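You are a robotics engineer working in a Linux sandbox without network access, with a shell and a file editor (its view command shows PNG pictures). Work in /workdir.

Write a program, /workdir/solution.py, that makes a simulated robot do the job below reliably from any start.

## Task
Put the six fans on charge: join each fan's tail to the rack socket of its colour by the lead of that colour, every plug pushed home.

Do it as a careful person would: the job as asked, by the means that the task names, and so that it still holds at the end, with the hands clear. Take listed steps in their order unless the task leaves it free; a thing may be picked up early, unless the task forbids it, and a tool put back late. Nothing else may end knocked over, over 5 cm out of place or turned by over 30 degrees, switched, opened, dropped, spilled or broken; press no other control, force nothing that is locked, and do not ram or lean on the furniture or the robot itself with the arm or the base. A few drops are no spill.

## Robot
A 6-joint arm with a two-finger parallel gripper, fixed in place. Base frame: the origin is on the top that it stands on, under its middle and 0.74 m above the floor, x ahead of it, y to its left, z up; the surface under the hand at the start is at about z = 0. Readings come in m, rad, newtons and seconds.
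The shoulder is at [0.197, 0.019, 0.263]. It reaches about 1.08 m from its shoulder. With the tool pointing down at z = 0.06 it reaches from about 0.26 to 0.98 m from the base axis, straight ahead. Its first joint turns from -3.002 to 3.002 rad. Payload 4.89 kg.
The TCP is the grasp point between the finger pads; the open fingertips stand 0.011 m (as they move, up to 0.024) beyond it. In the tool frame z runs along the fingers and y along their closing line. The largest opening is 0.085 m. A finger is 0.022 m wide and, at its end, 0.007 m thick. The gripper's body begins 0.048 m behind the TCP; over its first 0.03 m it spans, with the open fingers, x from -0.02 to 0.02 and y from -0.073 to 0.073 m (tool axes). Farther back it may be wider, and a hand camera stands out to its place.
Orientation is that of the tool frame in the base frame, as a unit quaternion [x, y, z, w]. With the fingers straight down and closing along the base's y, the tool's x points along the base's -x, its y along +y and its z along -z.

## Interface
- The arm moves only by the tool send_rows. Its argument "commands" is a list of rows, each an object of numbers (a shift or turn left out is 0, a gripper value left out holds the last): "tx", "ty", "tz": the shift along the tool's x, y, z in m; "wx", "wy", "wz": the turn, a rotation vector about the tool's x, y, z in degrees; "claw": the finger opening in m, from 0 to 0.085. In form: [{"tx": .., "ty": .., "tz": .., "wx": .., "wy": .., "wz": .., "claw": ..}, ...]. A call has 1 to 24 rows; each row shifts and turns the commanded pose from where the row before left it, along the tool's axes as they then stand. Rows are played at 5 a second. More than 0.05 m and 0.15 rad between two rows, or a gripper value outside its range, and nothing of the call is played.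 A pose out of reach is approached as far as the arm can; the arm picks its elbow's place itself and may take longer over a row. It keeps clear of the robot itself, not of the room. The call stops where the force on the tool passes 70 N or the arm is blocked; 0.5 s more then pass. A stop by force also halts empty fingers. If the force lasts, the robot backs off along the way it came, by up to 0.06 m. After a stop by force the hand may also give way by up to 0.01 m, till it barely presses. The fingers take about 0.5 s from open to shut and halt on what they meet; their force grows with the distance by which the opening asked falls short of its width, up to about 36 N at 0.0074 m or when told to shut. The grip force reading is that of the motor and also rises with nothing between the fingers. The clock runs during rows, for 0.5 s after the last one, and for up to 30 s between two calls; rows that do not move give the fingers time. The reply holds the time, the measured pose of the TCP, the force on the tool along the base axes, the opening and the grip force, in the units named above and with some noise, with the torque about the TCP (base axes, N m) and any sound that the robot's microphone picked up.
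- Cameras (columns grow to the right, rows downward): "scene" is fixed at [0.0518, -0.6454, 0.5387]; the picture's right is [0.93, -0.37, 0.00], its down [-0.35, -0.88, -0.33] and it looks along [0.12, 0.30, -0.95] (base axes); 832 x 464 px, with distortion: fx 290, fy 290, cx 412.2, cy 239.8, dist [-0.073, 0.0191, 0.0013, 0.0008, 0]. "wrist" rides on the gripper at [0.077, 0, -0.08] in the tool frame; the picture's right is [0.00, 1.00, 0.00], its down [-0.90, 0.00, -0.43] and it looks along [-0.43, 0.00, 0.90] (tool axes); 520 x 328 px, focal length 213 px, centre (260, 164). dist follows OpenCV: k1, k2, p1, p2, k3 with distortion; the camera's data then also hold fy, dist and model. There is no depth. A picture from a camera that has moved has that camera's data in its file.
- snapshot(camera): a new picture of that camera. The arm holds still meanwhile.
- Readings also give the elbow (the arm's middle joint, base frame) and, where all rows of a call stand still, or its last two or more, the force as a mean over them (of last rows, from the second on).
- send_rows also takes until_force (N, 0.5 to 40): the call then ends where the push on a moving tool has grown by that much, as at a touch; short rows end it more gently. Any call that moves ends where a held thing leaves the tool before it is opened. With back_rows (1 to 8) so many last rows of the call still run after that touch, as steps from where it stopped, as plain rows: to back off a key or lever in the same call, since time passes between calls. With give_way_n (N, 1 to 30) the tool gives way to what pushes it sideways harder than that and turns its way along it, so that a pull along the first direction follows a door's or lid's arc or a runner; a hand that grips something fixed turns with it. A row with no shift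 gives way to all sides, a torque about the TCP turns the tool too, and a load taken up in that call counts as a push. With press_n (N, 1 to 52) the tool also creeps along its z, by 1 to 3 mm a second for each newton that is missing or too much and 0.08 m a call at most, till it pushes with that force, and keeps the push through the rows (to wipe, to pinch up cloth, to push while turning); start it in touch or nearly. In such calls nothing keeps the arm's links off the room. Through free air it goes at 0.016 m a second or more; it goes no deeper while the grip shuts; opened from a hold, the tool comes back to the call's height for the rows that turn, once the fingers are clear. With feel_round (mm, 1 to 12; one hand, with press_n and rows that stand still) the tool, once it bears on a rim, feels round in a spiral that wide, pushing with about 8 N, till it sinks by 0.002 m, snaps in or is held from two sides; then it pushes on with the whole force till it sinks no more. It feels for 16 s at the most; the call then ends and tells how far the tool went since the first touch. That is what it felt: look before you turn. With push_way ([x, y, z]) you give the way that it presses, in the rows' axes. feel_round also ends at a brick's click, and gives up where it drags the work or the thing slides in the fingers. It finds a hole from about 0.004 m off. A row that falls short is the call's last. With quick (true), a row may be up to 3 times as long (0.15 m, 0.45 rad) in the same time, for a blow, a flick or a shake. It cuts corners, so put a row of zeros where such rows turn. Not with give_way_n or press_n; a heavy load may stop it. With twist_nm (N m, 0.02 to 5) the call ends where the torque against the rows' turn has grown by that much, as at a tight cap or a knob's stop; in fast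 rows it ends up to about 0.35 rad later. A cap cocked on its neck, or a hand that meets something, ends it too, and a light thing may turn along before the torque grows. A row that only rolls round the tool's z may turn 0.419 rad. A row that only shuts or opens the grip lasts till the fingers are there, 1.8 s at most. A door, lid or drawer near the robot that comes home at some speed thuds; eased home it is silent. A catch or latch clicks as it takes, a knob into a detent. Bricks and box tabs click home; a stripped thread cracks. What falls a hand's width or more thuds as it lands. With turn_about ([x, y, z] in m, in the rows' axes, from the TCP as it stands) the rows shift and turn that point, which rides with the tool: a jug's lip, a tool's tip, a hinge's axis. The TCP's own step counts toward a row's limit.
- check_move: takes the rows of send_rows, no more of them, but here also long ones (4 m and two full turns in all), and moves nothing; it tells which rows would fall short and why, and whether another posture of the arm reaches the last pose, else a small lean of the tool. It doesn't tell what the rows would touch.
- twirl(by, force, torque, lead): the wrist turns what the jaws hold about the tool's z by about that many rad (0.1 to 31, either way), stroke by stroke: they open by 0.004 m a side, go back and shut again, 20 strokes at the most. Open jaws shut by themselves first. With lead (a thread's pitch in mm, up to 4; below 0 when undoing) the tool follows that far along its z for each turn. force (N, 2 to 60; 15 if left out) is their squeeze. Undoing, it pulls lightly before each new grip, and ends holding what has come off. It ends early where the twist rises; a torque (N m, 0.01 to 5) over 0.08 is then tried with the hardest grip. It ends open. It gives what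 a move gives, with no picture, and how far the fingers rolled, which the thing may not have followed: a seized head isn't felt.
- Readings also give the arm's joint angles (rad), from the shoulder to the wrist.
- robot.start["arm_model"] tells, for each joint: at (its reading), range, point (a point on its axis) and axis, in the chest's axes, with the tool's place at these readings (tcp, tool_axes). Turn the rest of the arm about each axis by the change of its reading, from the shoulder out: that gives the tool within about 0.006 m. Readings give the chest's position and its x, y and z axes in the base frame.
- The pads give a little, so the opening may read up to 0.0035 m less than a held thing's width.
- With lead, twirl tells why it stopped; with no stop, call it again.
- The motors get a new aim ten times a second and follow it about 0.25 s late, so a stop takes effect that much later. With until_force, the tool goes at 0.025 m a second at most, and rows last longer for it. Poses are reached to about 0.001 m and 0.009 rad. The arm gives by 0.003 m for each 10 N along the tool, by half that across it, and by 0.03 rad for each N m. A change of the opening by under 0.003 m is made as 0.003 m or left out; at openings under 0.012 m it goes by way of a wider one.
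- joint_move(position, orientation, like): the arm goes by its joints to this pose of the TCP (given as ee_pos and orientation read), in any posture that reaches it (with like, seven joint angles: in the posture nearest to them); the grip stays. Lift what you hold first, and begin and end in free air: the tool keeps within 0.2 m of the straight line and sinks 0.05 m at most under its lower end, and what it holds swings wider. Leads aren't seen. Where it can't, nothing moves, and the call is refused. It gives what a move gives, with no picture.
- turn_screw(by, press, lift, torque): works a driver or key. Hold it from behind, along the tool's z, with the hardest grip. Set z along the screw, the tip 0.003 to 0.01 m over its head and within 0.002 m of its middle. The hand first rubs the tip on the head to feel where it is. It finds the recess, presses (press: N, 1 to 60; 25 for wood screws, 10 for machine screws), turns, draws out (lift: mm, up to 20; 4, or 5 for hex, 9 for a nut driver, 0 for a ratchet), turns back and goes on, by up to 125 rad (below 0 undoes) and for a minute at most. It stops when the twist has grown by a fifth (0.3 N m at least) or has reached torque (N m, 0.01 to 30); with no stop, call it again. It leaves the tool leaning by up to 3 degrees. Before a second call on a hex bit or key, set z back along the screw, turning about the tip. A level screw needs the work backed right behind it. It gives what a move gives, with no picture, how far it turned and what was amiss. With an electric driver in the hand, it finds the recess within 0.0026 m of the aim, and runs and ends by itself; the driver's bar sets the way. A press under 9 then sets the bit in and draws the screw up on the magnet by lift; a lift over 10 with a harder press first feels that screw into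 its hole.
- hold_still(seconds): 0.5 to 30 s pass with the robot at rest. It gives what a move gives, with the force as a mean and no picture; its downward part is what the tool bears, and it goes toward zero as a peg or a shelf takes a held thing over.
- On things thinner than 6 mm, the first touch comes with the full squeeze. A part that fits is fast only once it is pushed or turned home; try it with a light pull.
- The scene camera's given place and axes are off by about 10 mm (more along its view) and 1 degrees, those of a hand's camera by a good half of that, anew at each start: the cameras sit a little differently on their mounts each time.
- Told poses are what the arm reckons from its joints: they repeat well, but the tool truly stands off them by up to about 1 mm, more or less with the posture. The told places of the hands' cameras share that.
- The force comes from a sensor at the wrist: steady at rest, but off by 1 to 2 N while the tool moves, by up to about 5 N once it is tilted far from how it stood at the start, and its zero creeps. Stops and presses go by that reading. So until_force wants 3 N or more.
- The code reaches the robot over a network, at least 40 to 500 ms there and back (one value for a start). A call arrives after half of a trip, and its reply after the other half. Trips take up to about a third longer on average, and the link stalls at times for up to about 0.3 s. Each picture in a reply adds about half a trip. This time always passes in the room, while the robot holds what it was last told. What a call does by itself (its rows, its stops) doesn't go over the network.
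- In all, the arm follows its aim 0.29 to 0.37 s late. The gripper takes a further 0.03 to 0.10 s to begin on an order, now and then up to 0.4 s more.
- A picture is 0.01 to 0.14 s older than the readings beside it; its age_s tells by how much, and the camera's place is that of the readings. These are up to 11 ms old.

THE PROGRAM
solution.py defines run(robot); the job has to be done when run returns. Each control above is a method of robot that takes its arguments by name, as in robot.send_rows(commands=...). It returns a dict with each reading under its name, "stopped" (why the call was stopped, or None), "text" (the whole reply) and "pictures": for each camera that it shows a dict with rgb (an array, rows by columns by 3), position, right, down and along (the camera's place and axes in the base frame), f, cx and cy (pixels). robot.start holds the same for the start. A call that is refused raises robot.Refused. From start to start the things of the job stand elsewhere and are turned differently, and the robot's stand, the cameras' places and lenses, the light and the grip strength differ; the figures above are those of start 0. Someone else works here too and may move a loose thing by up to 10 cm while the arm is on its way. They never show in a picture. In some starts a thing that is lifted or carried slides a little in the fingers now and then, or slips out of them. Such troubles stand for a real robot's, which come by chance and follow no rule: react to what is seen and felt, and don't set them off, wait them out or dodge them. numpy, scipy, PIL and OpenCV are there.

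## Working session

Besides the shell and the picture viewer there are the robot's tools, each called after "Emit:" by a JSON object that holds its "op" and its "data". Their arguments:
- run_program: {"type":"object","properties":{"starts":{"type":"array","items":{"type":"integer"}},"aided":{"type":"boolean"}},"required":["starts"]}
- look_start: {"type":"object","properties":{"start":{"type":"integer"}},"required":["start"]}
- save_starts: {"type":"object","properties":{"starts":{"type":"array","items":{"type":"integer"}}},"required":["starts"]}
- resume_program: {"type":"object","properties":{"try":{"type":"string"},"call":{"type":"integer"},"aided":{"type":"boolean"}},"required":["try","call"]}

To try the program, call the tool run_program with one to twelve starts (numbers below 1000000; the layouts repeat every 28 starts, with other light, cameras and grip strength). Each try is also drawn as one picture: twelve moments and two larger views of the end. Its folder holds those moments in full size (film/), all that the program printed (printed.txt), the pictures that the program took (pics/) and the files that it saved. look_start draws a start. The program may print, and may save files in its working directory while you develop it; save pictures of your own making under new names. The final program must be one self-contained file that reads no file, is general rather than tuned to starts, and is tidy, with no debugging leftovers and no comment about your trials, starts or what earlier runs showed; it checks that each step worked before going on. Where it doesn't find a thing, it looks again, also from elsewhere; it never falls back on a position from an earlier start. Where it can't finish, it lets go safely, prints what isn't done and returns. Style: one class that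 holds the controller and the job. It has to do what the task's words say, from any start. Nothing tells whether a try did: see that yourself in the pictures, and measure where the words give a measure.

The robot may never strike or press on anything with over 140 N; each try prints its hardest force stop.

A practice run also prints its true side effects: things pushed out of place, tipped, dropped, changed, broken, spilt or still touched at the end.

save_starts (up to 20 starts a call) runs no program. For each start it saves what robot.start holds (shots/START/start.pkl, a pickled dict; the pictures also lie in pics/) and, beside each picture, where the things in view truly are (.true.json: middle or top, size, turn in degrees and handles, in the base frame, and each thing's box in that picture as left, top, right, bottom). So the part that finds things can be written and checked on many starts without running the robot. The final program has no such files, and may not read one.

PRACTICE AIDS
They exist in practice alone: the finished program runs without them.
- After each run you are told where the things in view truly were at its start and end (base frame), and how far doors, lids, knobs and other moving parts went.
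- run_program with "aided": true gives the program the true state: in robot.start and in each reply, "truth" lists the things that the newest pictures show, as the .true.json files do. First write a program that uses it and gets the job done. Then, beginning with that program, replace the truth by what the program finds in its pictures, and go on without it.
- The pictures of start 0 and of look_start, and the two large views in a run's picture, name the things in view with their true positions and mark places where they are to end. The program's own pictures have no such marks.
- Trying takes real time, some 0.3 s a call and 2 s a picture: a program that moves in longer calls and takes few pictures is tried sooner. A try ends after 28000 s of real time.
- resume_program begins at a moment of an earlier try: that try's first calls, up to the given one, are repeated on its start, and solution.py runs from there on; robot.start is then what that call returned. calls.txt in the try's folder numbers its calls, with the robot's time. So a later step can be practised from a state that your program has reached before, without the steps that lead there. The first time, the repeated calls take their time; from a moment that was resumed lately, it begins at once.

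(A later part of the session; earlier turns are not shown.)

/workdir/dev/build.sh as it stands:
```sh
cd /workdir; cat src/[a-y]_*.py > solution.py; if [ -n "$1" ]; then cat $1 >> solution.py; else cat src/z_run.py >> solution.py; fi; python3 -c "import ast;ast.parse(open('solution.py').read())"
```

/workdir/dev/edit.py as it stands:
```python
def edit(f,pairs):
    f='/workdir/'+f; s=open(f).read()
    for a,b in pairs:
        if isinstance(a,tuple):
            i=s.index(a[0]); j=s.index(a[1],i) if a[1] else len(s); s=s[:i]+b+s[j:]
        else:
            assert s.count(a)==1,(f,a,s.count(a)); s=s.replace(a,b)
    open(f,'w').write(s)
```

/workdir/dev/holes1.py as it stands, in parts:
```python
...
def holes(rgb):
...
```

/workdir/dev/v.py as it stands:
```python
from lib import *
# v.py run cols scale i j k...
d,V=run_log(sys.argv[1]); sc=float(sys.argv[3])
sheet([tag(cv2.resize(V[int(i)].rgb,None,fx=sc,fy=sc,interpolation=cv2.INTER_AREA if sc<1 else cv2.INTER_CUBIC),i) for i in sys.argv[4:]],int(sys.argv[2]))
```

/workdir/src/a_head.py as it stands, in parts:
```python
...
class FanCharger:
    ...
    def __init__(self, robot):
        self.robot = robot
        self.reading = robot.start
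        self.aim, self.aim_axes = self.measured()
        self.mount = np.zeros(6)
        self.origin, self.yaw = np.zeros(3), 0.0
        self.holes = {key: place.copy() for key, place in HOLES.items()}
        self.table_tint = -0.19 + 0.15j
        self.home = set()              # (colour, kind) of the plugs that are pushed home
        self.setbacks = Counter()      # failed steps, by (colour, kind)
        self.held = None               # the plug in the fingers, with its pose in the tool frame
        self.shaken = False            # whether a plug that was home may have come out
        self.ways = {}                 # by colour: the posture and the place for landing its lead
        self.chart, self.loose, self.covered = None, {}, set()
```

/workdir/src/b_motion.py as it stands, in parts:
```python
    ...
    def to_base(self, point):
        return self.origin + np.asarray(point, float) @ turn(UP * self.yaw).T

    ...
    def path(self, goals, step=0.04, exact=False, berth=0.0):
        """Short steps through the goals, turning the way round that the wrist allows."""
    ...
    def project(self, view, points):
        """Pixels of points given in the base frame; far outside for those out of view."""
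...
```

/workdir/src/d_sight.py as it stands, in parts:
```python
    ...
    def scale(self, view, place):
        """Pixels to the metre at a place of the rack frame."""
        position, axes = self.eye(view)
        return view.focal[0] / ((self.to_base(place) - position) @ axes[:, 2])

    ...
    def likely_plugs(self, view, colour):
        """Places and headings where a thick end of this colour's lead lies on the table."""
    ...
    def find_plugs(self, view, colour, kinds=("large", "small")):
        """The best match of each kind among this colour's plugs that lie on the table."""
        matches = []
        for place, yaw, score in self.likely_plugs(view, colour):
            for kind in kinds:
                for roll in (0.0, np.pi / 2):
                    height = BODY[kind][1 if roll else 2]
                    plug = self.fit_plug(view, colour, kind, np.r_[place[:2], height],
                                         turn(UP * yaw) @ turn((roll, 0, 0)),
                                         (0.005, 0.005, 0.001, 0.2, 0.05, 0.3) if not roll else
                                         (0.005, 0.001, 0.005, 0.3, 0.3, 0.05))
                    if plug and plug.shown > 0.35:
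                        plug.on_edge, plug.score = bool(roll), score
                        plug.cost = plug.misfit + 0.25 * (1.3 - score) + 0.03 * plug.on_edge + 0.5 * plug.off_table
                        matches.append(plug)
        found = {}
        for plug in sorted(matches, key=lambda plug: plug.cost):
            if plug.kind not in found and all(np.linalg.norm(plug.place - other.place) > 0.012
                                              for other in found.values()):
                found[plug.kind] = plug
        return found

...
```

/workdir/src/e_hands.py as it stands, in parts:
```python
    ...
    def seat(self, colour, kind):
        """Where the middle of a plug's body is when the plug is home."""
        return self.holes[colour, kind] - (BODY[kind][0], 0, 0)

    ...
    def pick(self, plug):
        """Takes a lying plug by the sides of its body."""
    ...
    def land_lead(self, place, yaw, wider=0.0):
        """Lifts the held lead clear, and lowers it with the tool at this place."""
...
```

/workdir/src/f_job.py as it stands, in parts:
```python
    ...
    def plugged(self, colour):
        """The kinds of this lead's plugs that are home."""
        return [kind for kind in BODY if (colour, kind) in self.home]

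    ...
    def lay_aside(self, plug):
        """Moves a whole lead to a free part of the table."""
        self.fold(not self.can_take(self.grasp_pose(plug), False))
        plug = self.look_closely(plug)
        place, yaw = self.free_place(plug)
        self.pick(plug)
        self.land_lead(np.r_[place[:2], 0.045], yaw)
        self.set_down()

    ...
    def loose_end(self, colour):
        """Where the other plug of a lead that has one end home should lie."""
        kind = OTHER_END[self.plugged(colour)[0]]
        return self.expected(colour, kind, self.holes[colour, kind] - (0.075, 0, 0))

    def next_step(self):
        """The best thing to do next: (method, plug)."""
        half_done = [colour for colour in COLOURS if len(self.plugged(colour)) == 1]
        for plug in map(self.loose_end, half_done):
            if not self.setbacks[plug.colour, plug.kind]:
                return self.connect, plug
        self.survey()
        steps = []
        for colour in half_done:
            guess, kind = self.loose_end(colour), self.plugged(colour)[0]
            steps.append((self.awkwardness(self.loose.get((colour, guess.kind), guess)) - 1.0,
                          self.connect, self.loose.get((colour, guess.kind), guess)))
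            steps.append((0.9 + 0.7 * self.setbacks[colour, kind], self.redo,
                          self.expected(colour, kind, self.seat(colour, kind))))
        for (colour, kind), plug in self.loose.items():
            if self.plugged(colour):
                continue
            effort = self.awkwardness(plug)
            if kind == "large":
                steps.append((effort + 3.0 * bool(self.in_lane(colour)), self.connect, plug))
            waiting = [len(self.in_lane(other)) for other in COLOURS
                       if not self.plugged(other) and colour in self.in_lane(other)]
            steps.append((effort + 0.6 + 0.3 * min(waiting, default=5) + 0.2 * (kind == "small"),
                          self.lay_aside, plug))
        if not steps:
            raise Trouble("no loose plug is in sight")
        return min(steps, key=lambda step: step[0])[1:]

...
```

Emit:
{"op": "run_program", "data": {"starts": [7,8,23], "aided": true}}

```text
start 7: the program ran to its end; ended at 252 s after 161 calls; force stops 0; side effects: none; picture: runs/025_start7/film.png
truly, at the start (base frame, m): white lead middle [0.222, 0.365, 0.002]; small white plug middle [0.148, 0.337, 0.004], turned 92.0 degrees; large white plug middle [0.147, 0.39, 0.005], turned 92.0 degrees; pink lead middle [0.309, 0.318, 0.002]; small pink plug middle [0.249, 0.267, 0.004], turned 112.0 degrees; large pink plug middle [0.23, 0.316, 0.005], turned 112.0 degrees; green lead middle [0.223, 0.603, 0.006]; small green plug middle [0.147, 0.576, 0.004], turned 81.0 degrees; large green plug middle [0.156, 0.628, 0.005], turned 81.0 degrees; blue lead middle [0.25, 0.469, 0.002]; small blue plug middle [0.172, 0.459, 0.004], turned 78.0 degrees; large blue plug middle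 [0.184, 0.511, 0.005], turned 78.0 degrees; yellow lead middle [0.239, 0.814, 0.002]; large yellow plug middle [0.174, 0.86, 0.005], turned 75.0 degrees; purple lead middle [0.289, 0.654, 0.003]; small purple plug middle [0.217, 0.621, 0.005], turned 95.0 degrees
truly, at the end (base frame, m): white lead middle [0.166, 0.212, 0.028]; small white plug middle [0.094, 0.191, 0.06], turned 89.0 degrees; large white plug middle [0.096, 0.244, 0.027], turned 90.0 degrees; pink lead middle [0.169, 0.322, 0.03]; small pink plug middle [0.096, 0.301, 0.06], turned 89.0 degrees; large pink plug middle [0.098, 0.354, 0.026], turned 89.0 degrees; green lead middle [0.223, 0.603, 0.006]; small green plug middle [0.147, 0.576, 0.004], turned 81.0 degrees; large green plug middle [0.156, 0.628, 0.005], turned 81.0 degrees; blue lead middle [0.25, 0.469, 0.002]; small blue plug middle [0.172, 0.459, 0.004], turned 78.0 degrees; large blue plug middle [0.184, 0.511, 0.005], turned 78.0 degrees; yellow lead middle [0.239, 0.814, 0.002]; large yellow plug middle [0.174, 0.86, 0.005], turned 75.0 degrees; purple lead middle [0.289, 0.654, 0.003]; small purple plug middle [0.217, 0.621, 0.005], turned 95.0 degrees
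home 4 pictures 32 sim 252 real 265 cpu 19

start 8: the program ran to its end; ended at 176 s after 122 calls; force stops 0; side effects: none; picture: runs/025_start8/film.png
truly, at the start (base frame, m): white lead middle [0.273, 0.346, 0.002]; small white plug middle [0.195, 0.355, 0.004], turned 64.0 degrees; large white plug middle [0.217, 0.403, 0.005], turned 64.0 degrees; pink lead middle [0.311, 0.283, 0.003]; small pink plug middle [0.234, 0.259, 0.004], turned 91.0 degrees; large pink plug middle [0.239, 0.312, 0.005], turned 88.0 degrees; green lead middle [0.255, 0.637, 0.002]; small green plug middle [0.193, 0.588, 0.004], turned 109.0 degrees; large green plug middle [0.176, 0.638, 0.005], turned 109.0 degrees; blue lead middle [0.23, 0.461, 0.002]; small blue plug middle [0.152, 0.473, 0.004], turned 62.0 degrees; large blue plug middle [0.177, 0.519, 0.005], turned 62.0 degrees; yellow lead middle [0.305, 0.799, 0.002]; small yellow plug middle [0.225, 0.796, 0.004], turned 73.0 degrees; large yellow plug middle [0.241, 0.846, 0.005], turned 73.0 degrees; purple lead middle [0.262, 0.708, 0.002]
truly, at the end (base frame, m): white lead middle [0.192, 0.264, 0.029]; small white plug middle [0.12, 0.241, 0.061], turned 91.0 degrees; large white plug middle [0.121, 0.294, 0.027], turned 91.0 degrees; pink lead middle [0.215, 0.405, 0.01]; small pink plug middle [0.185, 0.343, 0.004], turned 119.0 degrees; large pink plug middle [0.119, 0.404, 0.027], turned 91.0 degrees; green lead middle [0.255, 0.637, 0.002]; small green plug middle [0.193, 0.588, 0.004], turned 109.0 degrees; large green plug middle [0.176, 0.638, 0.005], turned 109.0 degrees; blue lead middle [0.23, 0.461, 0.002]; small blue plug middle [0.152, 0.473, 0.004], turned 62.0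 degrees; large blue plug middle [0.177, 0.519, 0.005], turned 62.0 degrees; yellow lead middle [0.305, 0.799, 0.002]; small yellow plug middle [0.225, 0.796, 0.004], turned 73.0 degrees; large yellow plug middle [0.241, 0.846, 0.005], turned 73.0 degrees; purple lead middle [0.262, 0.708, 0.002]
home 3 pictures 25 sim 176 real 191 cpu 14

start 23: the program ran to its end; ended at 175 s after 122 calls; force stops 0; side effects: none; picture: runs/025_start23/film.png
truly, at the start (base frame, m): white lead middle [0.292, 0.422, 0.002]; small white plug middle [0.223, 0.384, 0.004], turned 100.0 degrees; large white plug middle [0.214, 0.436, 0.005], turned 100.0 degrees; pink lead middle [0.298, 0.323, 0.002]; small pink plug middle [0.235, 0.275, 0.004], turned 108.0 degrees; large pink plug middle [0.219, 0.325, 0.005], turned 108.0 degrees; green lead middle [0.267, 0.601, 0.002]; small green plug middle [0.19, 0.582, 0.004], turned 85.0 degrees; large green plug middle [0.195, 0.634, 0.005], turned 85.0 degrees; blue lead middle [0.26, 0.525, 0.002]; small blue plug middle [0.187, 0.494, 0.004], turned 94.0 degrees; large blue plug middle [0.184, 0.547, 0.005], turned 94.0 degrees; yellow lead middle [0.305, 0.815, 0.002]; small yellow plug middle [0.237, 0.774, 0.004], turned 102.0 degrees; large yellow plug middle [0.227, 0.826, 0.005], turned 102.0 degrees; purple lead middle [0.238, 0.727, 0.002]
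truly, at the end (base frame, m): white lead middle [0.181, 0.256, 0.028]; small white plug middle [0.109, 0.234, 0.06], turned 90.0 degrees; large white plug middle [0.111, 0.287, 0.027], turned 90.0 degrees; pink lead middle [0.207, 0.398, 0.009]; small pink plug middle [0.176, 0.338, 0.004], turned 117.0 degrees; large pink plug middle [0.111, 0.397, 0.027], turned 90.0 degrees; green lead middle [0.267, 0.601, 0.002]; large green plug middle [0.195, 0.634, 0.005], turned 85.0 degrees; blue lead middle [0.26, 0.525, 0.002]; small blue plug middle [0.187, 0.494, 0.004], turned 94.0 degrees; yellow lead middle [0.305, 0.815, 0.002]; small yellow plug middle [0.237, 0.774, 0.004], turned 102.0 degrees; large yellow plug middle [0.227, 0.826, 0.005], turned 102.0 degrees; purple lead middle [0.238, 0.727, 0.002]; small purple plug middle [0.159, 0.718, 0.004], turned 78.0 degrees; large purple plug middle [0.171, 0.769, 0.005], turned 78.0 degrees
home 3 pictures 25 sim 175 real 192 cpu 15
```

```bash
cd /workdir && grep -v "impass\|push" runs/025_start7/dev.txt | cut -c1-150; grep -h "WAY\|seen" runs/025_start8/dev.txt runs/025_start23/dev.txt | cut -c1-130; python3 dev/v.py 025_start7 3 0.8 26 27 28 29 30 31
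```

```text
  32 rack [8.760e-02 5.194e-01 4.000e-04] 179.0 mount [1.3, -1.9, 4.5] [ 0.24  0.35 -0.24]
  32 WAY white namespace(folded=True, back=0.08)
  32 WAY pink namespace(folded=True, back=0.0)
  41 STEP v11 lay_aside large white awk 0.00 covered {'green', 'purple'} loose 12 home 0
  47  seen v12 [-63.4, 127.7, 5.0] 3 flat roll 0 cost 0.12 TRUE [-61.6, 128.3, 4.6] 3 90
  47  aside to [-240.0, 10.0, 4.0] 0
  56  grip z 23.5 gap 0.0181 35.8
  82 STEP v15 connect large pink awk 0.00 covered {'green', 'purple'} loose 12 home 0
  82 fold True
  98  seen v16 [-147.6, 199.8, 6.2] 23 flat roll 0 cost 0.10 TRUE [-145.9, 200.8, 4.6] 23 90
 106  grip z 23.3 gap 0.0181 36.3
 119  ends v18 [-0. -0.] TRUE [-57.3, 164.4, 26.6] 0 90
 130 STEP v18 connect small pink awk 0.00 covered {'green', 'purple'} loose 12 home 1
 130 FORCED white
 133  seen v19 [-233.8, 7.5, 4.9] 11 flat roll 0 cost 0.09 TRUE [-232.6, 8.3, 4.6] 11 87
 141  grip z 23.8 gap 0.0181 35.8
 155  ends v21 [0.3 0. ] TRUE [-58.2, 275.4, 25.6] 0 87
 167 STEP v21 connect small white awk 0.00 covered {'green', 'purple'} loose 12 home 2
 171  seen v23 [-15.1, 274.1, 5.4] 0 flat roll 25 cost 0.25 TRUE [-144.5, 344.9, 3.6] 77 90
 171 SETBACK the small white plug is out of reach
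 174 STEP v23 connect small pink awk 0.00 covered {'green', 'purple'} loose 12 home 2
 176  seen v24 [-77.5, 222.4, 5.4] 26 flat roll 0 cost 0.14 TRUE [-77.3, 223.0, 3.6] 26 90
 184  grip z 23.7 gap 0.0127 35.6
 188  ends v26 [ 0.6 -0.2] TRUE [-72.2, 218.1, 59.6] 0 90
 198 fold False
 213 STEP v28 connect small white awk 0.70 covered {'green', 'purple'} loose 9 home 3
 213 fold True
 228  seen v29 [-145.6, 345.2, 4.0] 77 flat roll -3 cost 0.10 TRUE [-144.5, 344.9, 3.6] 78 90
 236  grip z 23.6 gap 0.0127 35.9
 241  ends v31 [ 0. -0.] TRUE [-73.1, 328.1, 59.6] 1 90
 252  self.next_step()
                 ~~~~~~~~~~~~~~^^
  File "solution.py", line 1267, in next_step
    if len(self.plugged('white'))==2 or sum(self.setbacks.values())>2: raise KeyError('end')
                                                                       ^^^^^^^^^^^^^^^^^^^^^
KeyError: 'end'

  28 WAY white namespace(folded=True, back=0.0)
  28 WAY pink namespace(folded=True, back=0.0)
  43  seen v12 [-112.4, 166.3, 4.8] -27 flat roll 0 cost 0.09 TRUE [-111.9, 166.2, 4.7] -27 90
  89  seen v16 [-133.1, 257.2, 6.0] -2 flat roll 0 cost 0.09 TRUE [-133.1, 257.4, 4.7] -3 90
 122  seen v19 [-234.4, 107.6, 4.8] 12 flat roll 0 cost 0.08 TRUE [-234.5, 108.4, 4.7] 12 88
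 154  seen v22 [-71.8, 332.2, 4.1] 21 flat roll 0 cost 0.09 TRUE [-72.4, 331.8, 3.7] 20 90
  28 WAY white namespace(folded=True, back=0.0)
  28 WAY pink namespace(folded=True, back=0.0)
  42  seen v12 [-117.7, 125.1, 4.8] 11 flat roll 0 cost 0.13 TRUE [-117.3, 125.5, 4.5] 10 90
  91  seen v16 [-122.9, 235.8, 7.0] 19 flat roll 1 cost 0.12 TRUE [-123.0, 236.4, 4.5] 18 90
 122  seen v19 [-256.7, 294.2, 5.2] -31 flat roll 1 cost 0.10 TRUE [-257.4, 293.6, 5.5] -31 86
 155  seen v22 [-78.0, 332.7, 4.3] 25 flat roll 3 cost 0.10 TRUE [-78.7, 332.7, 3.5] 25 90
```

View /workdir/dev/a.png

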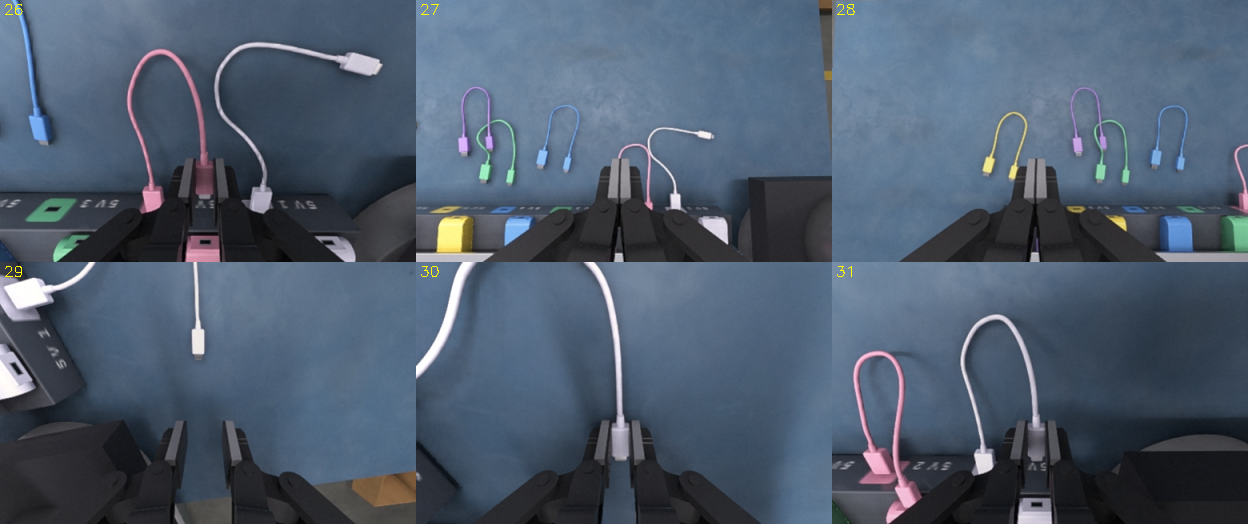

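```bash
cd /workdir && python3 - <<'E'
import sys; sys.path.insert(0,'dev')
from edit import edit
edit('src/a_head.py',[("        self.held = None   ","        self.shifts = Counter()        # how often each lead has been laid aside\n        self.held = None   ")])
edit('src/d_sight.py',[
("""        for place, yaw, score in self.likely_plugs(view, colour):
""","""        seated = [self.project(view, self.to_base(self.seat(colour, kind))) for kind in self.plugged(colour)]
        for place, yaw, score in self.likely_plugs(view, colour):
            pixel = self.project(view, self.to_base(place))
            if any(np.linalg.norm(pixel - other) < 0.016 * self.scale(view, place) for other in seated):
                continue
""")])
edit('src/f_job.py',[
("        self.pick(plug)\n        self.land_lead(np.r_[place[:2], 0.045], yaw)","        self.pick(plug)\n        self.shifts[plug.colour] += 1\n        self.land_lead(np.r_[place[:2], 0.045], yaw)"),
("""            steps.append((effort + 0.6 + 0.3 * min(waiting, default=5) + 0.2 * (kind == "small"),
                          self.lay_aside, plug))""","""            steps.append((effort + 0.6 + 0.3 * min(waiting, default=8) + 0.2 * (kind == "small")
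                          + 0.7 * self.shifts[colour], self.lay_aside, plug))"""),
("self.holes[colour, kind] - (0.075, 0, 0))","self.holes[colour, kind] - (0.075 + self.ways[colour].back, 0, 0))"),
])
E
bash dev/build.sh dev/t_dev.py; free -m
```

```text
               total        used        free      shared  buff/cache   available
Mem:            3984         330        3531          13         347        3654
Swap:              0           0           0
```

Emit:
{"op": "run_program", "data": {"starts": [29,58,88,118,147,176,205,234], "aided": true}}

```text
start 29: the program ran to its end; ended at 561 s after 372 calls; force stops 0; side effects: none; picture: runs/026_start29/film.png
truly, at the start (base frame, m): white lead middle [0.164, -0.363, 0.002]; small white plug middle [0.243, -0.36, 0.004], turned -107.0 degrees; large white plug middle [0.228, -0.41, 0.005], turned -107.0 degrees; pink lead middle [0.18, -0.255, 0.002]; small pink plug middle [0.248, -0.213, 0.004], turned -77.0 degrees; large pink plug middle [0.259, -0.265, 0.005], turned -77.0 degrees; green lead middle [0.161, -0.596, 0.002]; small green plug middle [0.231, -0.559, 0.004], turned -81.0 degrees; large green plug middle [0.238, -0.611, 0.005], turned -81.0 degrees; blue lead middle [0.146, -0.464, 0.002]; small blue plug middle [0.224, -0.454, 0.004], turned -102.0 degrees; large blue plug middle [0.212, -0.506, 0.005], turned -102.0 degrees; yellow lead middle [0.172, -0.894, 0.002]; small yellow plug middle [0.232, -0.842, 0.004], turned -68.0 degrees; large yellow plug middle [0.251, -0.891, 0.005], turned -68.0 degrees; purple lead middle [0.135, -0.758, 0.002]
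truly, at the end (base frame, m): white lead middle [0.234, -0.262, 0.027]; small white plug middle [0.306, -0.241, 0.06], turned -92.0 degrees; large white plug middle [0.303, -0.294, 0.027], turned -91.0 degrees; pink lead middle [0.23, -0.372, 0.029]; small pink plug middle [0.303, -0.351, 0.06], turned -92.0 degrees; large pink plug middle [0.3, -0.404, 0.026], turned -92.0 degrees; green lead middle [0.227, -0.481, 0.028]; small green plug middle [0.299, -0.461, 0.06], turned -92.0 degrees; large green plug middle [0.297, -0.514, 0.027], turned -92.0 degrees; blue lead middle [0.224, -0.592, 0.028]; small blue plug middle [0.296, -0.571, 0.06], turned -92.0 degrees; large blue plug middle [0.294, -0.624, 0.026], turned -91.0 degrees; yellow lead middle [0.221, -0.701, 0.029]; small yellow plug middle [0.293, -0.681, 0.061], turned -92.0 degrees; large yellow plug middle [0.291, -0.734, 0.027], turned -92.0 degrees; purple lead middle [0.217, -0.812, 0.03]
All six fans are on charge.
home 12 pictures 73 sim 561 real 612 cpu 39

start 58: the program ran to its end; ended at 572 s after 403 calls; force stops 0; side effects: none; picture: runs/026_start58/film.png
truly, at the start (base frame, m): white lead middle [0.697, -0.15, 0.004]; small white plug middle [0.749, -0.21, 0.004], turned -157.0 degrees; large white plug middle [0.701, -0.228, 0.005], turned -156.0 degrees; pink lead middle [0.856, -0.169, 0.002]; small pink plug middle [0.889, -0.241, 0.004], turned -174.0 degrees; large pink plug middle [0.836, -0.245, 0.005], turned -174.0 degrees; green lead middle [0.505, -0.128, 0.002]; small green plug middle [0.551, -0.192, 0.004], turned -163.0 degrees; large green plug middle [0.5, -0.207, 0.005], turned -163.0 degrees; blue lead middle [0.643, -0.18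, 0.002]; small blue plug middle [0.648, -0.259, 0.004], turned 165.0 degrees; large blue plug middle [0.598, -0.244, 0.005], turned 164.0 degrees; yellow lead middle [0.267, -0.122, 0.002]; small yellow plug middle [0.311, -0.188, 0.004], turned -166.0 degrees; large yellow plug middle [0.259, -0.201, 0.005], turned -166.0 degrees; purple lead middle [0.414, -0.113, 0.002]
truly, at the end (base frame, m): white lead middle [0.811, -0.223, 0.028]; small white plug middle [0.833, -0.295, 0.06], turned 179.0 degrees; large white plug middle [0.78, -0.294, 0.026], turned 179.0 degrees; pink lead middle [0.701, -0.223, 0.026]; small pink plug middle [0.723, -0.294, 0.06], turned 179.0 degrees; large pink plug middle [0.67, -0.293, 0.026], turned 179.0 degrees; green lead middle [0.591, -0.22, 0.029]; small green plug middle [0.613, -0.293, 0.06], turned 179.0 degrees; large green plug middle [0.56, -0.292, 0.026], turned 179.0 degrees; blue lead middle [0.481, -0.221, 0.027]; small blue plug middle [0.503, -0.292, 0.06], turned 179.0 degrees; large blue plug middle [0.45, -0.291, 0.026], turned 180.0 degrees; yellow lead middle [0.373, -0.221, 0.027]; small yellow plug middle [0.393, -0.291, 0.062], turned 180.0 degrees; large yellow plug middle [0.34, -0.29, 0.026], turned 180.0 degrees; purple lead middle [0.261, -0.218, 0.027]
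All six fans are on charge.
home 12 pictures 77 sim 572 real 626 cpu 41

start 88: the program ran to its end; ended at 613 s after 375 calls; force stops 0; side effects: none; picture: runs/026_start88/film.png
truly, at the start (base frame, m): white lead middle [0.131, -0.368, 0.002]; small white plug middle [0.208, -0.348, 0.004], turned -94.0 degrees; large white plug middle [0.203, -0.401, 0.005], turned -94.0 degrees; pink lead middle [0.133, -0.264, 0.002]; small pink plug middle [0.208, -0.24, 0.004], turned -91.0 degrees; large pink plug middle [0.206, -0.293, 0.005], turned -91.0 degrees; green lead middle [0.165, -0.612, 0.002]; small green plug middle [0.242, -0.596, 0.004], turned -95.0 degrees; large green plug middle [0.235, -0.647, 0.005], turned -96.0 degrees; blue lead middle [0.14, -0.542, 0.002]; small blue plug middle [0.19, -0.48, 0.004], turned -58.0 degrees; large blue plug middle [0.217, -0.526, 0.005], turned -59.0 degrees; yellow lead middle [0.143, -0.846, 0.002]; small yellow plug middle [0.216, -0.813, 0.004], turned -85.0 degrees; large yellow plug middle [0.22, -0.866, 0.005], turned -85.0 degrees; purple lead middle [0.169, -0.745, 0.002]
truly, at the end (base frame, m): white lead middle [0.219, -0.255, 0.027]; small white plug middle [0.291, -0.233, 0.06], turned -90.0 degrees; large white plug middle [0.29, -0.287, 0.026], turned -90.0 degrees; pink lead middle [0.218, -0.366, 0.028]; small pink plug middle [0.29, -0.343, 0.06], turned -90.0 degrees; large pink plug middle [0.289, -0.396, 0.026], turned -90.0 degrees; green lead middle [0.218, -0.475, 0.027]; small green plug middle [0.289, -0.454, 0.06], turned -90.0 degrees; large green plug middle [0.288, -0.507, 0.027], turned -90.0 degrees; blue lead middle [0.216, -0.586, 0.029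]; small blue plug middle [0.288, -0.564, 0.06], turned -90.0 degrees; large blue plug middle [0.287, -0.616, 0.026], turned -90.0 degrees; yellow lead middle [0.216, -0.695, 0.028]; small yellow plug middle [0.288, -0.674, 0.06], turned -90.0 degrees; large yellow plug middle [0.286, -0.727, 0.027], turned -90.0 degrees; purple lead middle [0.214, -0.806, 0.03]
All six fans are on charge.
home 12 pictures 73 sim 612 real 634 cpu 38

start 118: the program ran to its end; ended at 518 s after 372 calls; force stops 0; side effects: none; picture: runs/026_start118/film.png
truly, at the start (base frame, m): white lead middle [0.125, -0.417, 0.002]; small white plug middle [0.189, -0.369, 0.004], turned -66.0 degrees; large white plug middle [0.201, -0.414, 0.005], turned -69.0 degrees; pink lead middle [0.176, -0.247, 0.002]; small pink plug middle [0.246, -0.211, 0.004], turned -82.0 degrees; large pink plug middle [0.253, -0.264, 0.005], turned -82.0 degrees; green lead middle [0.187, -0.566, 0.002]; small green plug middle [0.266, -0.565, 0.004], turned -108.0 degrees; large green plug middle [0.249, -0.615, 0.005], turned -108.0 degrees; blue lead middle [0.174, -0.483, 0.002]; small blue plug middle [0.252, -0.467, 0.004], turned -95.0 degrees; large blue plug middle [0.244, -0.518, 0.005], turned -98.0 degrees; yellow lead middle [0.13, -0.844, 0.002]; small yellow plug middle [0.196, -0.8, 0.004], turned -76.0 degrees; large yellow plug middle [0.208, -0.852, 0.005], turned -76.0 degrees; purple lead middle [0.1, -0.627, 0.002]
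truly, at the end (base frame, m): white lead middle [0.223, -0.28, 0.026]; small white plug middle [0.294, -0.259, 0.06], turned -91.0 degrees; large white plug middle [0.294, -0.312, 0.026], turned -90.0 degrees; pink lead middle [0.222, -0.392, 0.03]; small pink plug middle [0.294, -0.369, 0.06], turned -90.0 degrees; large pink plug middle [0.293, -0.422, 0.026], turned -90.0 degrees; green lead middle [0.222, -0.501, 0.029]; small green plug middle [0.294, -0.479, 0.06], turned -90.0 degrees; large green plug middle [0.293, -0.532, 0.026], turned -90.0 degrees; blue lead middle [0.222, -0.612, 0.028]; small blue plug middle [0.294, -0.589, 0.06], turned -90.0 degrees; large blue plug middle [0.293, -0.642, 0.027], turned -90.0 degrees; yellow lead middle [0.222, -0.721, 0.029]; small yellow plug middle [0.294, -0.699, 0.06], turned -90.0 degrees; large yellow plug middle [0.292, -0.752, 0.027], turned -90.0 degrees; purple lead middle [0.221, -0.831, 0.029]
All six fans are on charge.
home 12 pictures 73 sim 518 real 590 cpu 40

start 147: the program ran to its end; ended at 769 s after 452 calls; force stops 0; side effects: none; picture: runs/026_start147/film.png
truly, at the start (base frame, m): white lead middle [0.223, 0.364, 0.002]; small white plug middle [0.149, 0.336, 0.004], turned 92.0 degrees; large white plug middle [0.148, 0.389, 0.005], turned 92.0 degrees; pink lead middle [0.31, 0.318, 0.002]; small pink plug middle [0.25, 0.266, 0.004], turned 112.0 degrees; large pink plug middle [0.231, 0.316, 0.005], turned 112.0 degrees; green lead middle [0.224, 0.603, 0.006]; small green plug middle [0.149, 0.576, 0.004], turned 81.0 degrees; large green plug middle [0.158, 0.628, 0.005], turned 81.0 degrees; blue lead middle [0.252, 0.469, 0.002]; small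 blue plug middle [0.173, 0.459, 0.004], turned 78.0 degrees; large blue plug middle [0.185, 0.511, 0.005], turned 78.0 degrees; yellow lead middle [0.24, 0.813, 0.002]; small yellow plug middle [0.161, 0.809, 0.004], turned 75.0 degrees; large yellow plug middle [0.176, 0.859, 0.005], turned 75.0 degrees; purple lead middle [0.291, 0.654, 0.003]
truly, at the end (base frame, m): white lead middle [0.167, 0.212, 0.027]; small white plug middle [0.096, 0.191, 0.06], turned 89.0 degrees; large white plug middle [0.097, 0.244, 0.027], turned 89.0 degrees; pink lead middle [0.17, 0.324, 0.028]; small pink plug middle [0.098, 0.301, 0.06], turned 89.0 degrees; large pink plug middle [0.099, 0.354, 0.027], turned 89.0 degrees; green lead middle [0.17, 0.444, 0.032]; small green plug middle [0.1, 0.411, 0.06], turned 89.0 degrees; large green plug middle [0.101, 0.464, 0.026], turned 89.0 degrees; blue lead middle [0.173, 0.542, 0.028]; small blue plug middle [0.101, 0.521, 0.06], turned 89.0 degrees; large blue plug middle [0.103, 0.574, 0.027], turned 89.0 degrees; yellow lead middle [0.175, 0.652, 0.028]; small yellow plug middle [0.103, 0.631, 0.06], turned 89.0 degrees; large yellow plug middle [0.105, 0.684, 0.027], turned 89.0 degrees; purple lead middle [0.178, 0.762, 0.03]
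All six fans are on charge.
home 12 pictures 80 sim 769 real 830 cpu 46

start 176: the program ran to its end; ended at 570 s after 381 calls; force stops 0; side effects: none; picture: runs/026_start176/film.png
truly, at the start (base frame, m): white lead middle [0.273, 0.346, 0.002]; small white plug middle [0.195, 0.355, 0.004], turned 64.0 degrees; large white plug middle [0.217, 0.403, 0.005], turned 64.0 degrees; pink lead middle [0.311, 0.283, 0.003]; small pink plug middle [0.234, 0.259, 0.004], turned 91.0 degrees; large pink plug middle [0.239, 0.312, 0.005], turned 88.0 degrees; green lead middle [0.255, 0.637, 0.002]; small green plug middle [0.193, 0.588, 0.004], turned 109.0 degrees; large green plug middle [0.176, 0.638, 0.005], turned 109.0 degrees; blue lead middle [0.23, 0.461, 0.002]; small blue plug middle [0.152, 0.473, 0.004], turned 62.0 degrees; large blue plug middle [0.177, 0.519, 0.005], turned 62.0 degrees; yellow lead middle [0.305, 0.799, 0.002]; small yellow plug middle [0.225, 0.796, 0.004], turned 73.0 degrees; large yellow plug middle [0.241, 0.846, 0.005], turned 73.0 degrees; purple lead middle [0.262, 0.708, 0.002]
truly, at the end (base frame, m): white lead middle [0.192, 0.263, 0.027]; small white plug middle [0.12, 0.241, 0.06], turned 91.0 degrees; large white plug middle [0.121, 0.294, 0.027], turned 91.0 degrees; pink lead middle [0.191, 0.374, 0.029]; small pink plug middle [0.119, 0.351, 0.06], turned 91.0 degrees; large pink plug middle [0.119, 0.404, 0.026], turned 91.0 degrees; green lead middle [0.189, 0.484, 0.027]; small green plug middle [0.118, 0.461, 0.06], turned 91.0 degrees; large green plug middle [0.119, 0.514, 0.027], turned 91.0 degrees; blue lead middle [0.189, 0.594, 0.028]; small blue plug middle [0.117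, 0.571, 0.06], turned 91.0 degrees; large blue plug middle [0.117, 0.624, 0.027], turned 91.0 degrees; yellow lead middle [0.188, 0.704, 0.03]; small yellow plug middle [0.116, 0.681, 0.061], turned 90.0 degrees; large yellow plug middle [0.117, 0.734, 0.027], turned 91.0 degrees; purple lead middle [0.187, 0.814, 0.029]
All six fans are on charge.
home 12 pictures 73 sim 570 real 614 cpu 38

start 205: the program ran to its end; ended at 668 s after 395 calls; force stops 0; side effects: none; picture: runs/026_start205/film.png
truly, at the start (base frame, m): white lead middle [0.114, -0.4, 0.002]; small white plug middle [0.188, -0.371, 0.004], turned -88.0 degrees; large white plug middle [0.189, -0.424, 0.005], turned -88.0 degrees; pink lead middle [0.164, -0.224, 0.002]; small pink plug middle [0.242, -0.21, 0.004], turned -99.0 degrees; large pink plug middle [0.233, -0.262, 0.005], turned -99.0 degrees; green lead middle [0.15, -0.598, 0.002]; small green plug middle [0.229, -0.594, 0.004], turned -105.0 degrees; large green plug middle [0.215, -0.644, 0.005], turned -105.0 degrees; blue lead middle [0.128, -0.526, 0.002]; small blue plug middle [0.2, -0.492, 0.004], turned -84.0 degrees; large blue plug middle [0.205, -0.545, 0.005], turned -84.0 degrees; yellow lead middle [0.135, -0.802, 0.002]; small yellow plug middle [0.214, -0.809, 0.004], turned -114.0 degrees; large yellow plug middle [0.191, -0.858, 0.005], turned -114.0 degrees; purple lead middle [0.172, -0.735, 0.002]
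truly, at the end (base frame, m): white lead middle [0.228, -0.251, 0.027]; small white plug middle [0.299, -0.229, 0.06], turned -90.0 degrees; large white plug middle [0.298, -0.282, 0.026], turned -90.0 degrees; pink lead middle [0.227, -0.361, 0.028]; small pink plug middle [0.299, -0.339, 0.06], turned -90.0 degrees; large pink plug middle [0.298, -0.392, 0.026], turned -90.0 degrees; green lead middle [0.227, -0.471, 0.028]; small green plug middle [0.298, -0.449, 0.06], turned -90.0 degrees; large green plug middle [0.297, -0.502, 0.027], turned -90.0 degrees; blue lead middle [0.226, -0.582, 0.029]; small blue plug middle [0.298, -0.559, 0.06], turned -90.0 degrees; large blue plug middle [0.297, -0.612, 0.026], turned -90.0 degrees; yellow lead middle [0.226, -0.691, 0.027]; small yellow plug middle [0.298, -0.669, 0.06], turned -90.0 degrees; large yellow plug middle [0.296, -0.722, 0.027], turned -90.0 degrees; purple lead middle [0.225, -0.801, 0.029]
All six fans are on charge.
home 12 pictures 76 sim 668 real 689 cpu 40

start 234: the program ran to its end; ended at 525 s after 378 calls; force stops 0; side effects: none; picture: runs/026_start234/film.png
truly, at the start (base frame, m): white lead middle [0.127, -0.402, 0.002]; small white plug middle [0.191, -0.356, 0.004], turned -73.0 degrees; large white plug middle [0.206, -0.406, 0.005], turned -73.0 degrees; pink lead middle [0.125, -0.255, 0.002]; small pink plug middle [0.204, -0.243, 0.004], turned -100.0 degrees; large pink plug middle [0.193, -0.295, 0.005], turned -100.0 degrees; green lead middle [0.157, -0.624, 0.002]; small green plug middle [0.23, -0.596, 0.004], turned -88.0 degrees; large green plug middle [0.232, -0.649, 0.005], turned -88.0 degrees; blue lead middle [0.129, -0.532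, 0.002]; small blue plug middle [0.201, -0.501, 0.004], turned -85.0 degrees; large blue plug middle [0.205, -0.553, 0.005], turned -85.0 degrees; yellow lead middle [0.158, -0.817, 0.002]; small yellow plug middle [0.231, -0.785, 0.004], turned -86.0 degrees; large yellow plug middle [0.234, -0.838, 0.005], turned -85.0 degrees; purple lead middle [0.115, -0.726, 0.002]
truly, at the end (base frame, m): white lead middle [0.212, -0.306, 0.027]; small white plug middle [0.283, -0.283, 0.06], turned -89.0 degrees; large white plug middle [0.283, -0.336, 0.026], turned -89.0 degrees; pink lead middle [0.213, -0.417, 0.029]; small pink plug middle [0.285, -0.393, 0.06], turned -89.0 degrees; large pink plug middle [0.286, -0.446, 0.026], turned -89.0 degrees; green lead middle [0.216, -0.526, 0.029]; small green plug middle [0.287, -0.503, 0.06], turned -89.0 degrees; large green plug middle [0.288, -0.556, 0.026], turned -89.0 degrees; blue lead middle [0.219, -0.636, 0.027]; small blue plug middle [0.29, -0.613, 0.06], turned -89.0 degrees; large blue plug middle [0.29, -0.666, 0.027], turned -89.0 degrees; yellow lead middle [0.221, -0.746, 0.028]; small yellow plug middle [0.292, -0.723, 0.06], turned -89.0 degrees; large yellow plug middle [0.292, -0.776, 0.027], turned -89.0 degrees; purple lead middle [0.222, -0.856, 0.029]
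All six fans are on charge.
home 12 pictures 74 sim 525 real 570 cpu 41
```

```bash
cd /workdir; python3 dev/s.py 026
```

```text
== 026_start118 home 12 pictures 73 sim 518 real 590 cpu 40 | aside 3 folds 0 impass 2 lag 2
  68 STEP v15 connect large pink awk 0.00 covered  loose 12 
  84   heard None [0.9, -1.4, 6.9] [-60.7, 322.2, 22.8]
   insp [-1.1, -1.0, -0.8, -0.8, -0.5, -0.1, -1.0, -1.1, -0.8, -0.2, -0.6, -0.6]
== 026_start147 home 12 pictures 80 sim 769 real 830 cpu 46 | aside 4 folds 4 impass 25 lag 2

  33 WAY white namespace(folded=True, back=0.08)
  33 WAY pink namespace(folded=True, back=0.0)
  90 STEP v15 lay_aside large pink awk 0.00 covered {'green'
 126   SHORT [-181.7, 298.7, 300.0] [-182.1, 298.2, 299.7] [-182.1, 298.2, 299.8] None [0.349, -0.532, 0.0, 2.328, 1.798, 1.567, 3.06]
 126 SETBACK the hand was held up on its way
 154 STEP v19 connect large pink awk 0.70 covered {'green'} loose 12 home 0
 298 STEP v30 connect small white awk 0.00 covered {'green'}
 323  BLOCKED
   insp [-0.5, -0.3, -0.1, -0.2, -0.5, -0.2, -0.5, -0.5, -0.1, 0.2, -0.0, 0.0]
== 026_start176 home 12 pictures 73 sim 570 real 614 cpu 38 | aside 3 folds 4 impass 2 lag 0

  28 WAY white namespace(folded=True, back=0.0)
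  28 WAY pink namespace(folded=True, back=0.0)
   insp [-1.0, -0.6, -0.7, -0.5, -1.4, -0.8, -1.0, -0.9, -0.9, -0.3, -0.9, -0.7]
== 026_start205 home 12 pictures 76 sim 668 real 689 cpu 40 | aside 3 folds 2 impass 2 lag 4
 299 STEP v35 connect large blue awk 0.00 covered  loose 8 h
 327  ends v38 [-1.5 -1.2] TRUE [-57.8, -55.4, 24.8] 0 95
 361 STEP v41 connect small blue awk 0.67 covered  loose 8 home 5
 554 STEP v61 connect small purple awk 1.00 covered  loose 4 home 9
   insp [-1.0, -0.6, -0.9, -0.7, -0.9, -0.5, -1.0, -1.1, -0.7, -0.4, -0.9, -0.7]
== 026_start234 home 12 pictures 74 sim 525 real 570 cpu 41 | aside 3 folds 0 impass 1 lag 5
 386 STEP v55 connect large purple awk 1.20 covered {'purple'} loose 4 home 8
 423   SHORT [-6.0, -274.7, 45.4] [-19.3, -274.6, 46.2] [-19.3, -274.6, 46.2] None [-1.459, 1.377, 0.0, 0.34, 1.721, 1.588, -1.475]
 426   SHORT [-20.1, -271.0, 117.9] [-8.5, -271.1, 117.3] [-8.4, -271.2, 117.2] None [-1.45, 1.311, 0.0, 0.297, 1.614, 1.571, -1.466]
 426 STEP v59 connect small purple awk 1.20 covered {'purple'} loose 4 home 9
 435   heard None [0.8, 2.8, 5.5] [-81.0, -211.6, 24.2]
   insp [-0.7, -0.6, -0.5, -0.5, -0.7, -0.2, -0.5, -0.7, -0.2, 0.1, -0.4, -0.2]
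== 026_start29 home 12 pictures 73 sim 561 real 612 cpu 39 | aside 3 folds 0 impass 4 lag 0
  74 STEP v15 connect large pink awk 0.00 covered  loose 12 
  90   heard None [-0.8, 3.4, 16.5] [-64.3, 301.6, 23.7]
   insp [-0.6, -0.3, -0.4, -0.4, -0.9, -0.3, -0.9, -0.9, -1.1, -0.5, -1.1, -1.2]
== 026_start58 home 12 pictures 77 sim 572 real 626 cpu 41 | aside 3 folds 2 impass 0 lag 2
 296 STEP v43 lay_aside small yellow awk 0.00 covered  loose
 308   heard None [-6.7, -4.3, 30.0] [-119.1, -196.3, 24.4]
 397 STEP v55 connect large blue awk 0.00 covered  loose 4 h
 400  seen v56 [-236.0, 87.5, 9.4] 13 edge roll 3 cost 0.65 TRUE [-233.6, 87.9, 5.5] 13 87
 505 STEP v67 connect large yellow awk 0.00 covered  loose 2
 517   heard None [-1.1, -2.9, 17.7] [-214.8, -131.5, 24.5]
 540 STEP v70 connect small yellow awk 0.00 covered  loose 2
 542  seen v71 [-72.5, -107.7, 4.5] 17 flat roll 1 cost 0.10 TRUE [-72.7, -108.6, 7.5] 18 80
   insp [-1.3, -1.3, -1.0, -0.9, -1.3, -0.9, -0.8, -1.0, -0.6, -0.8, -1.3, -0.9]
== 026_start88 home 12 pictures 73 sim 612 real 634 cpu 38 | aside 3 folds 2 impass 0 lag 0
 503 STEP v58 connect small purple awk 0.53 covered  loose 4 home 9
   insp [-0.7, -0.5, -0.6, -0.6, -0.8, -0.4, -0.8, -0.8, -0.8, -0.3, -1.1, -1.0]
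```

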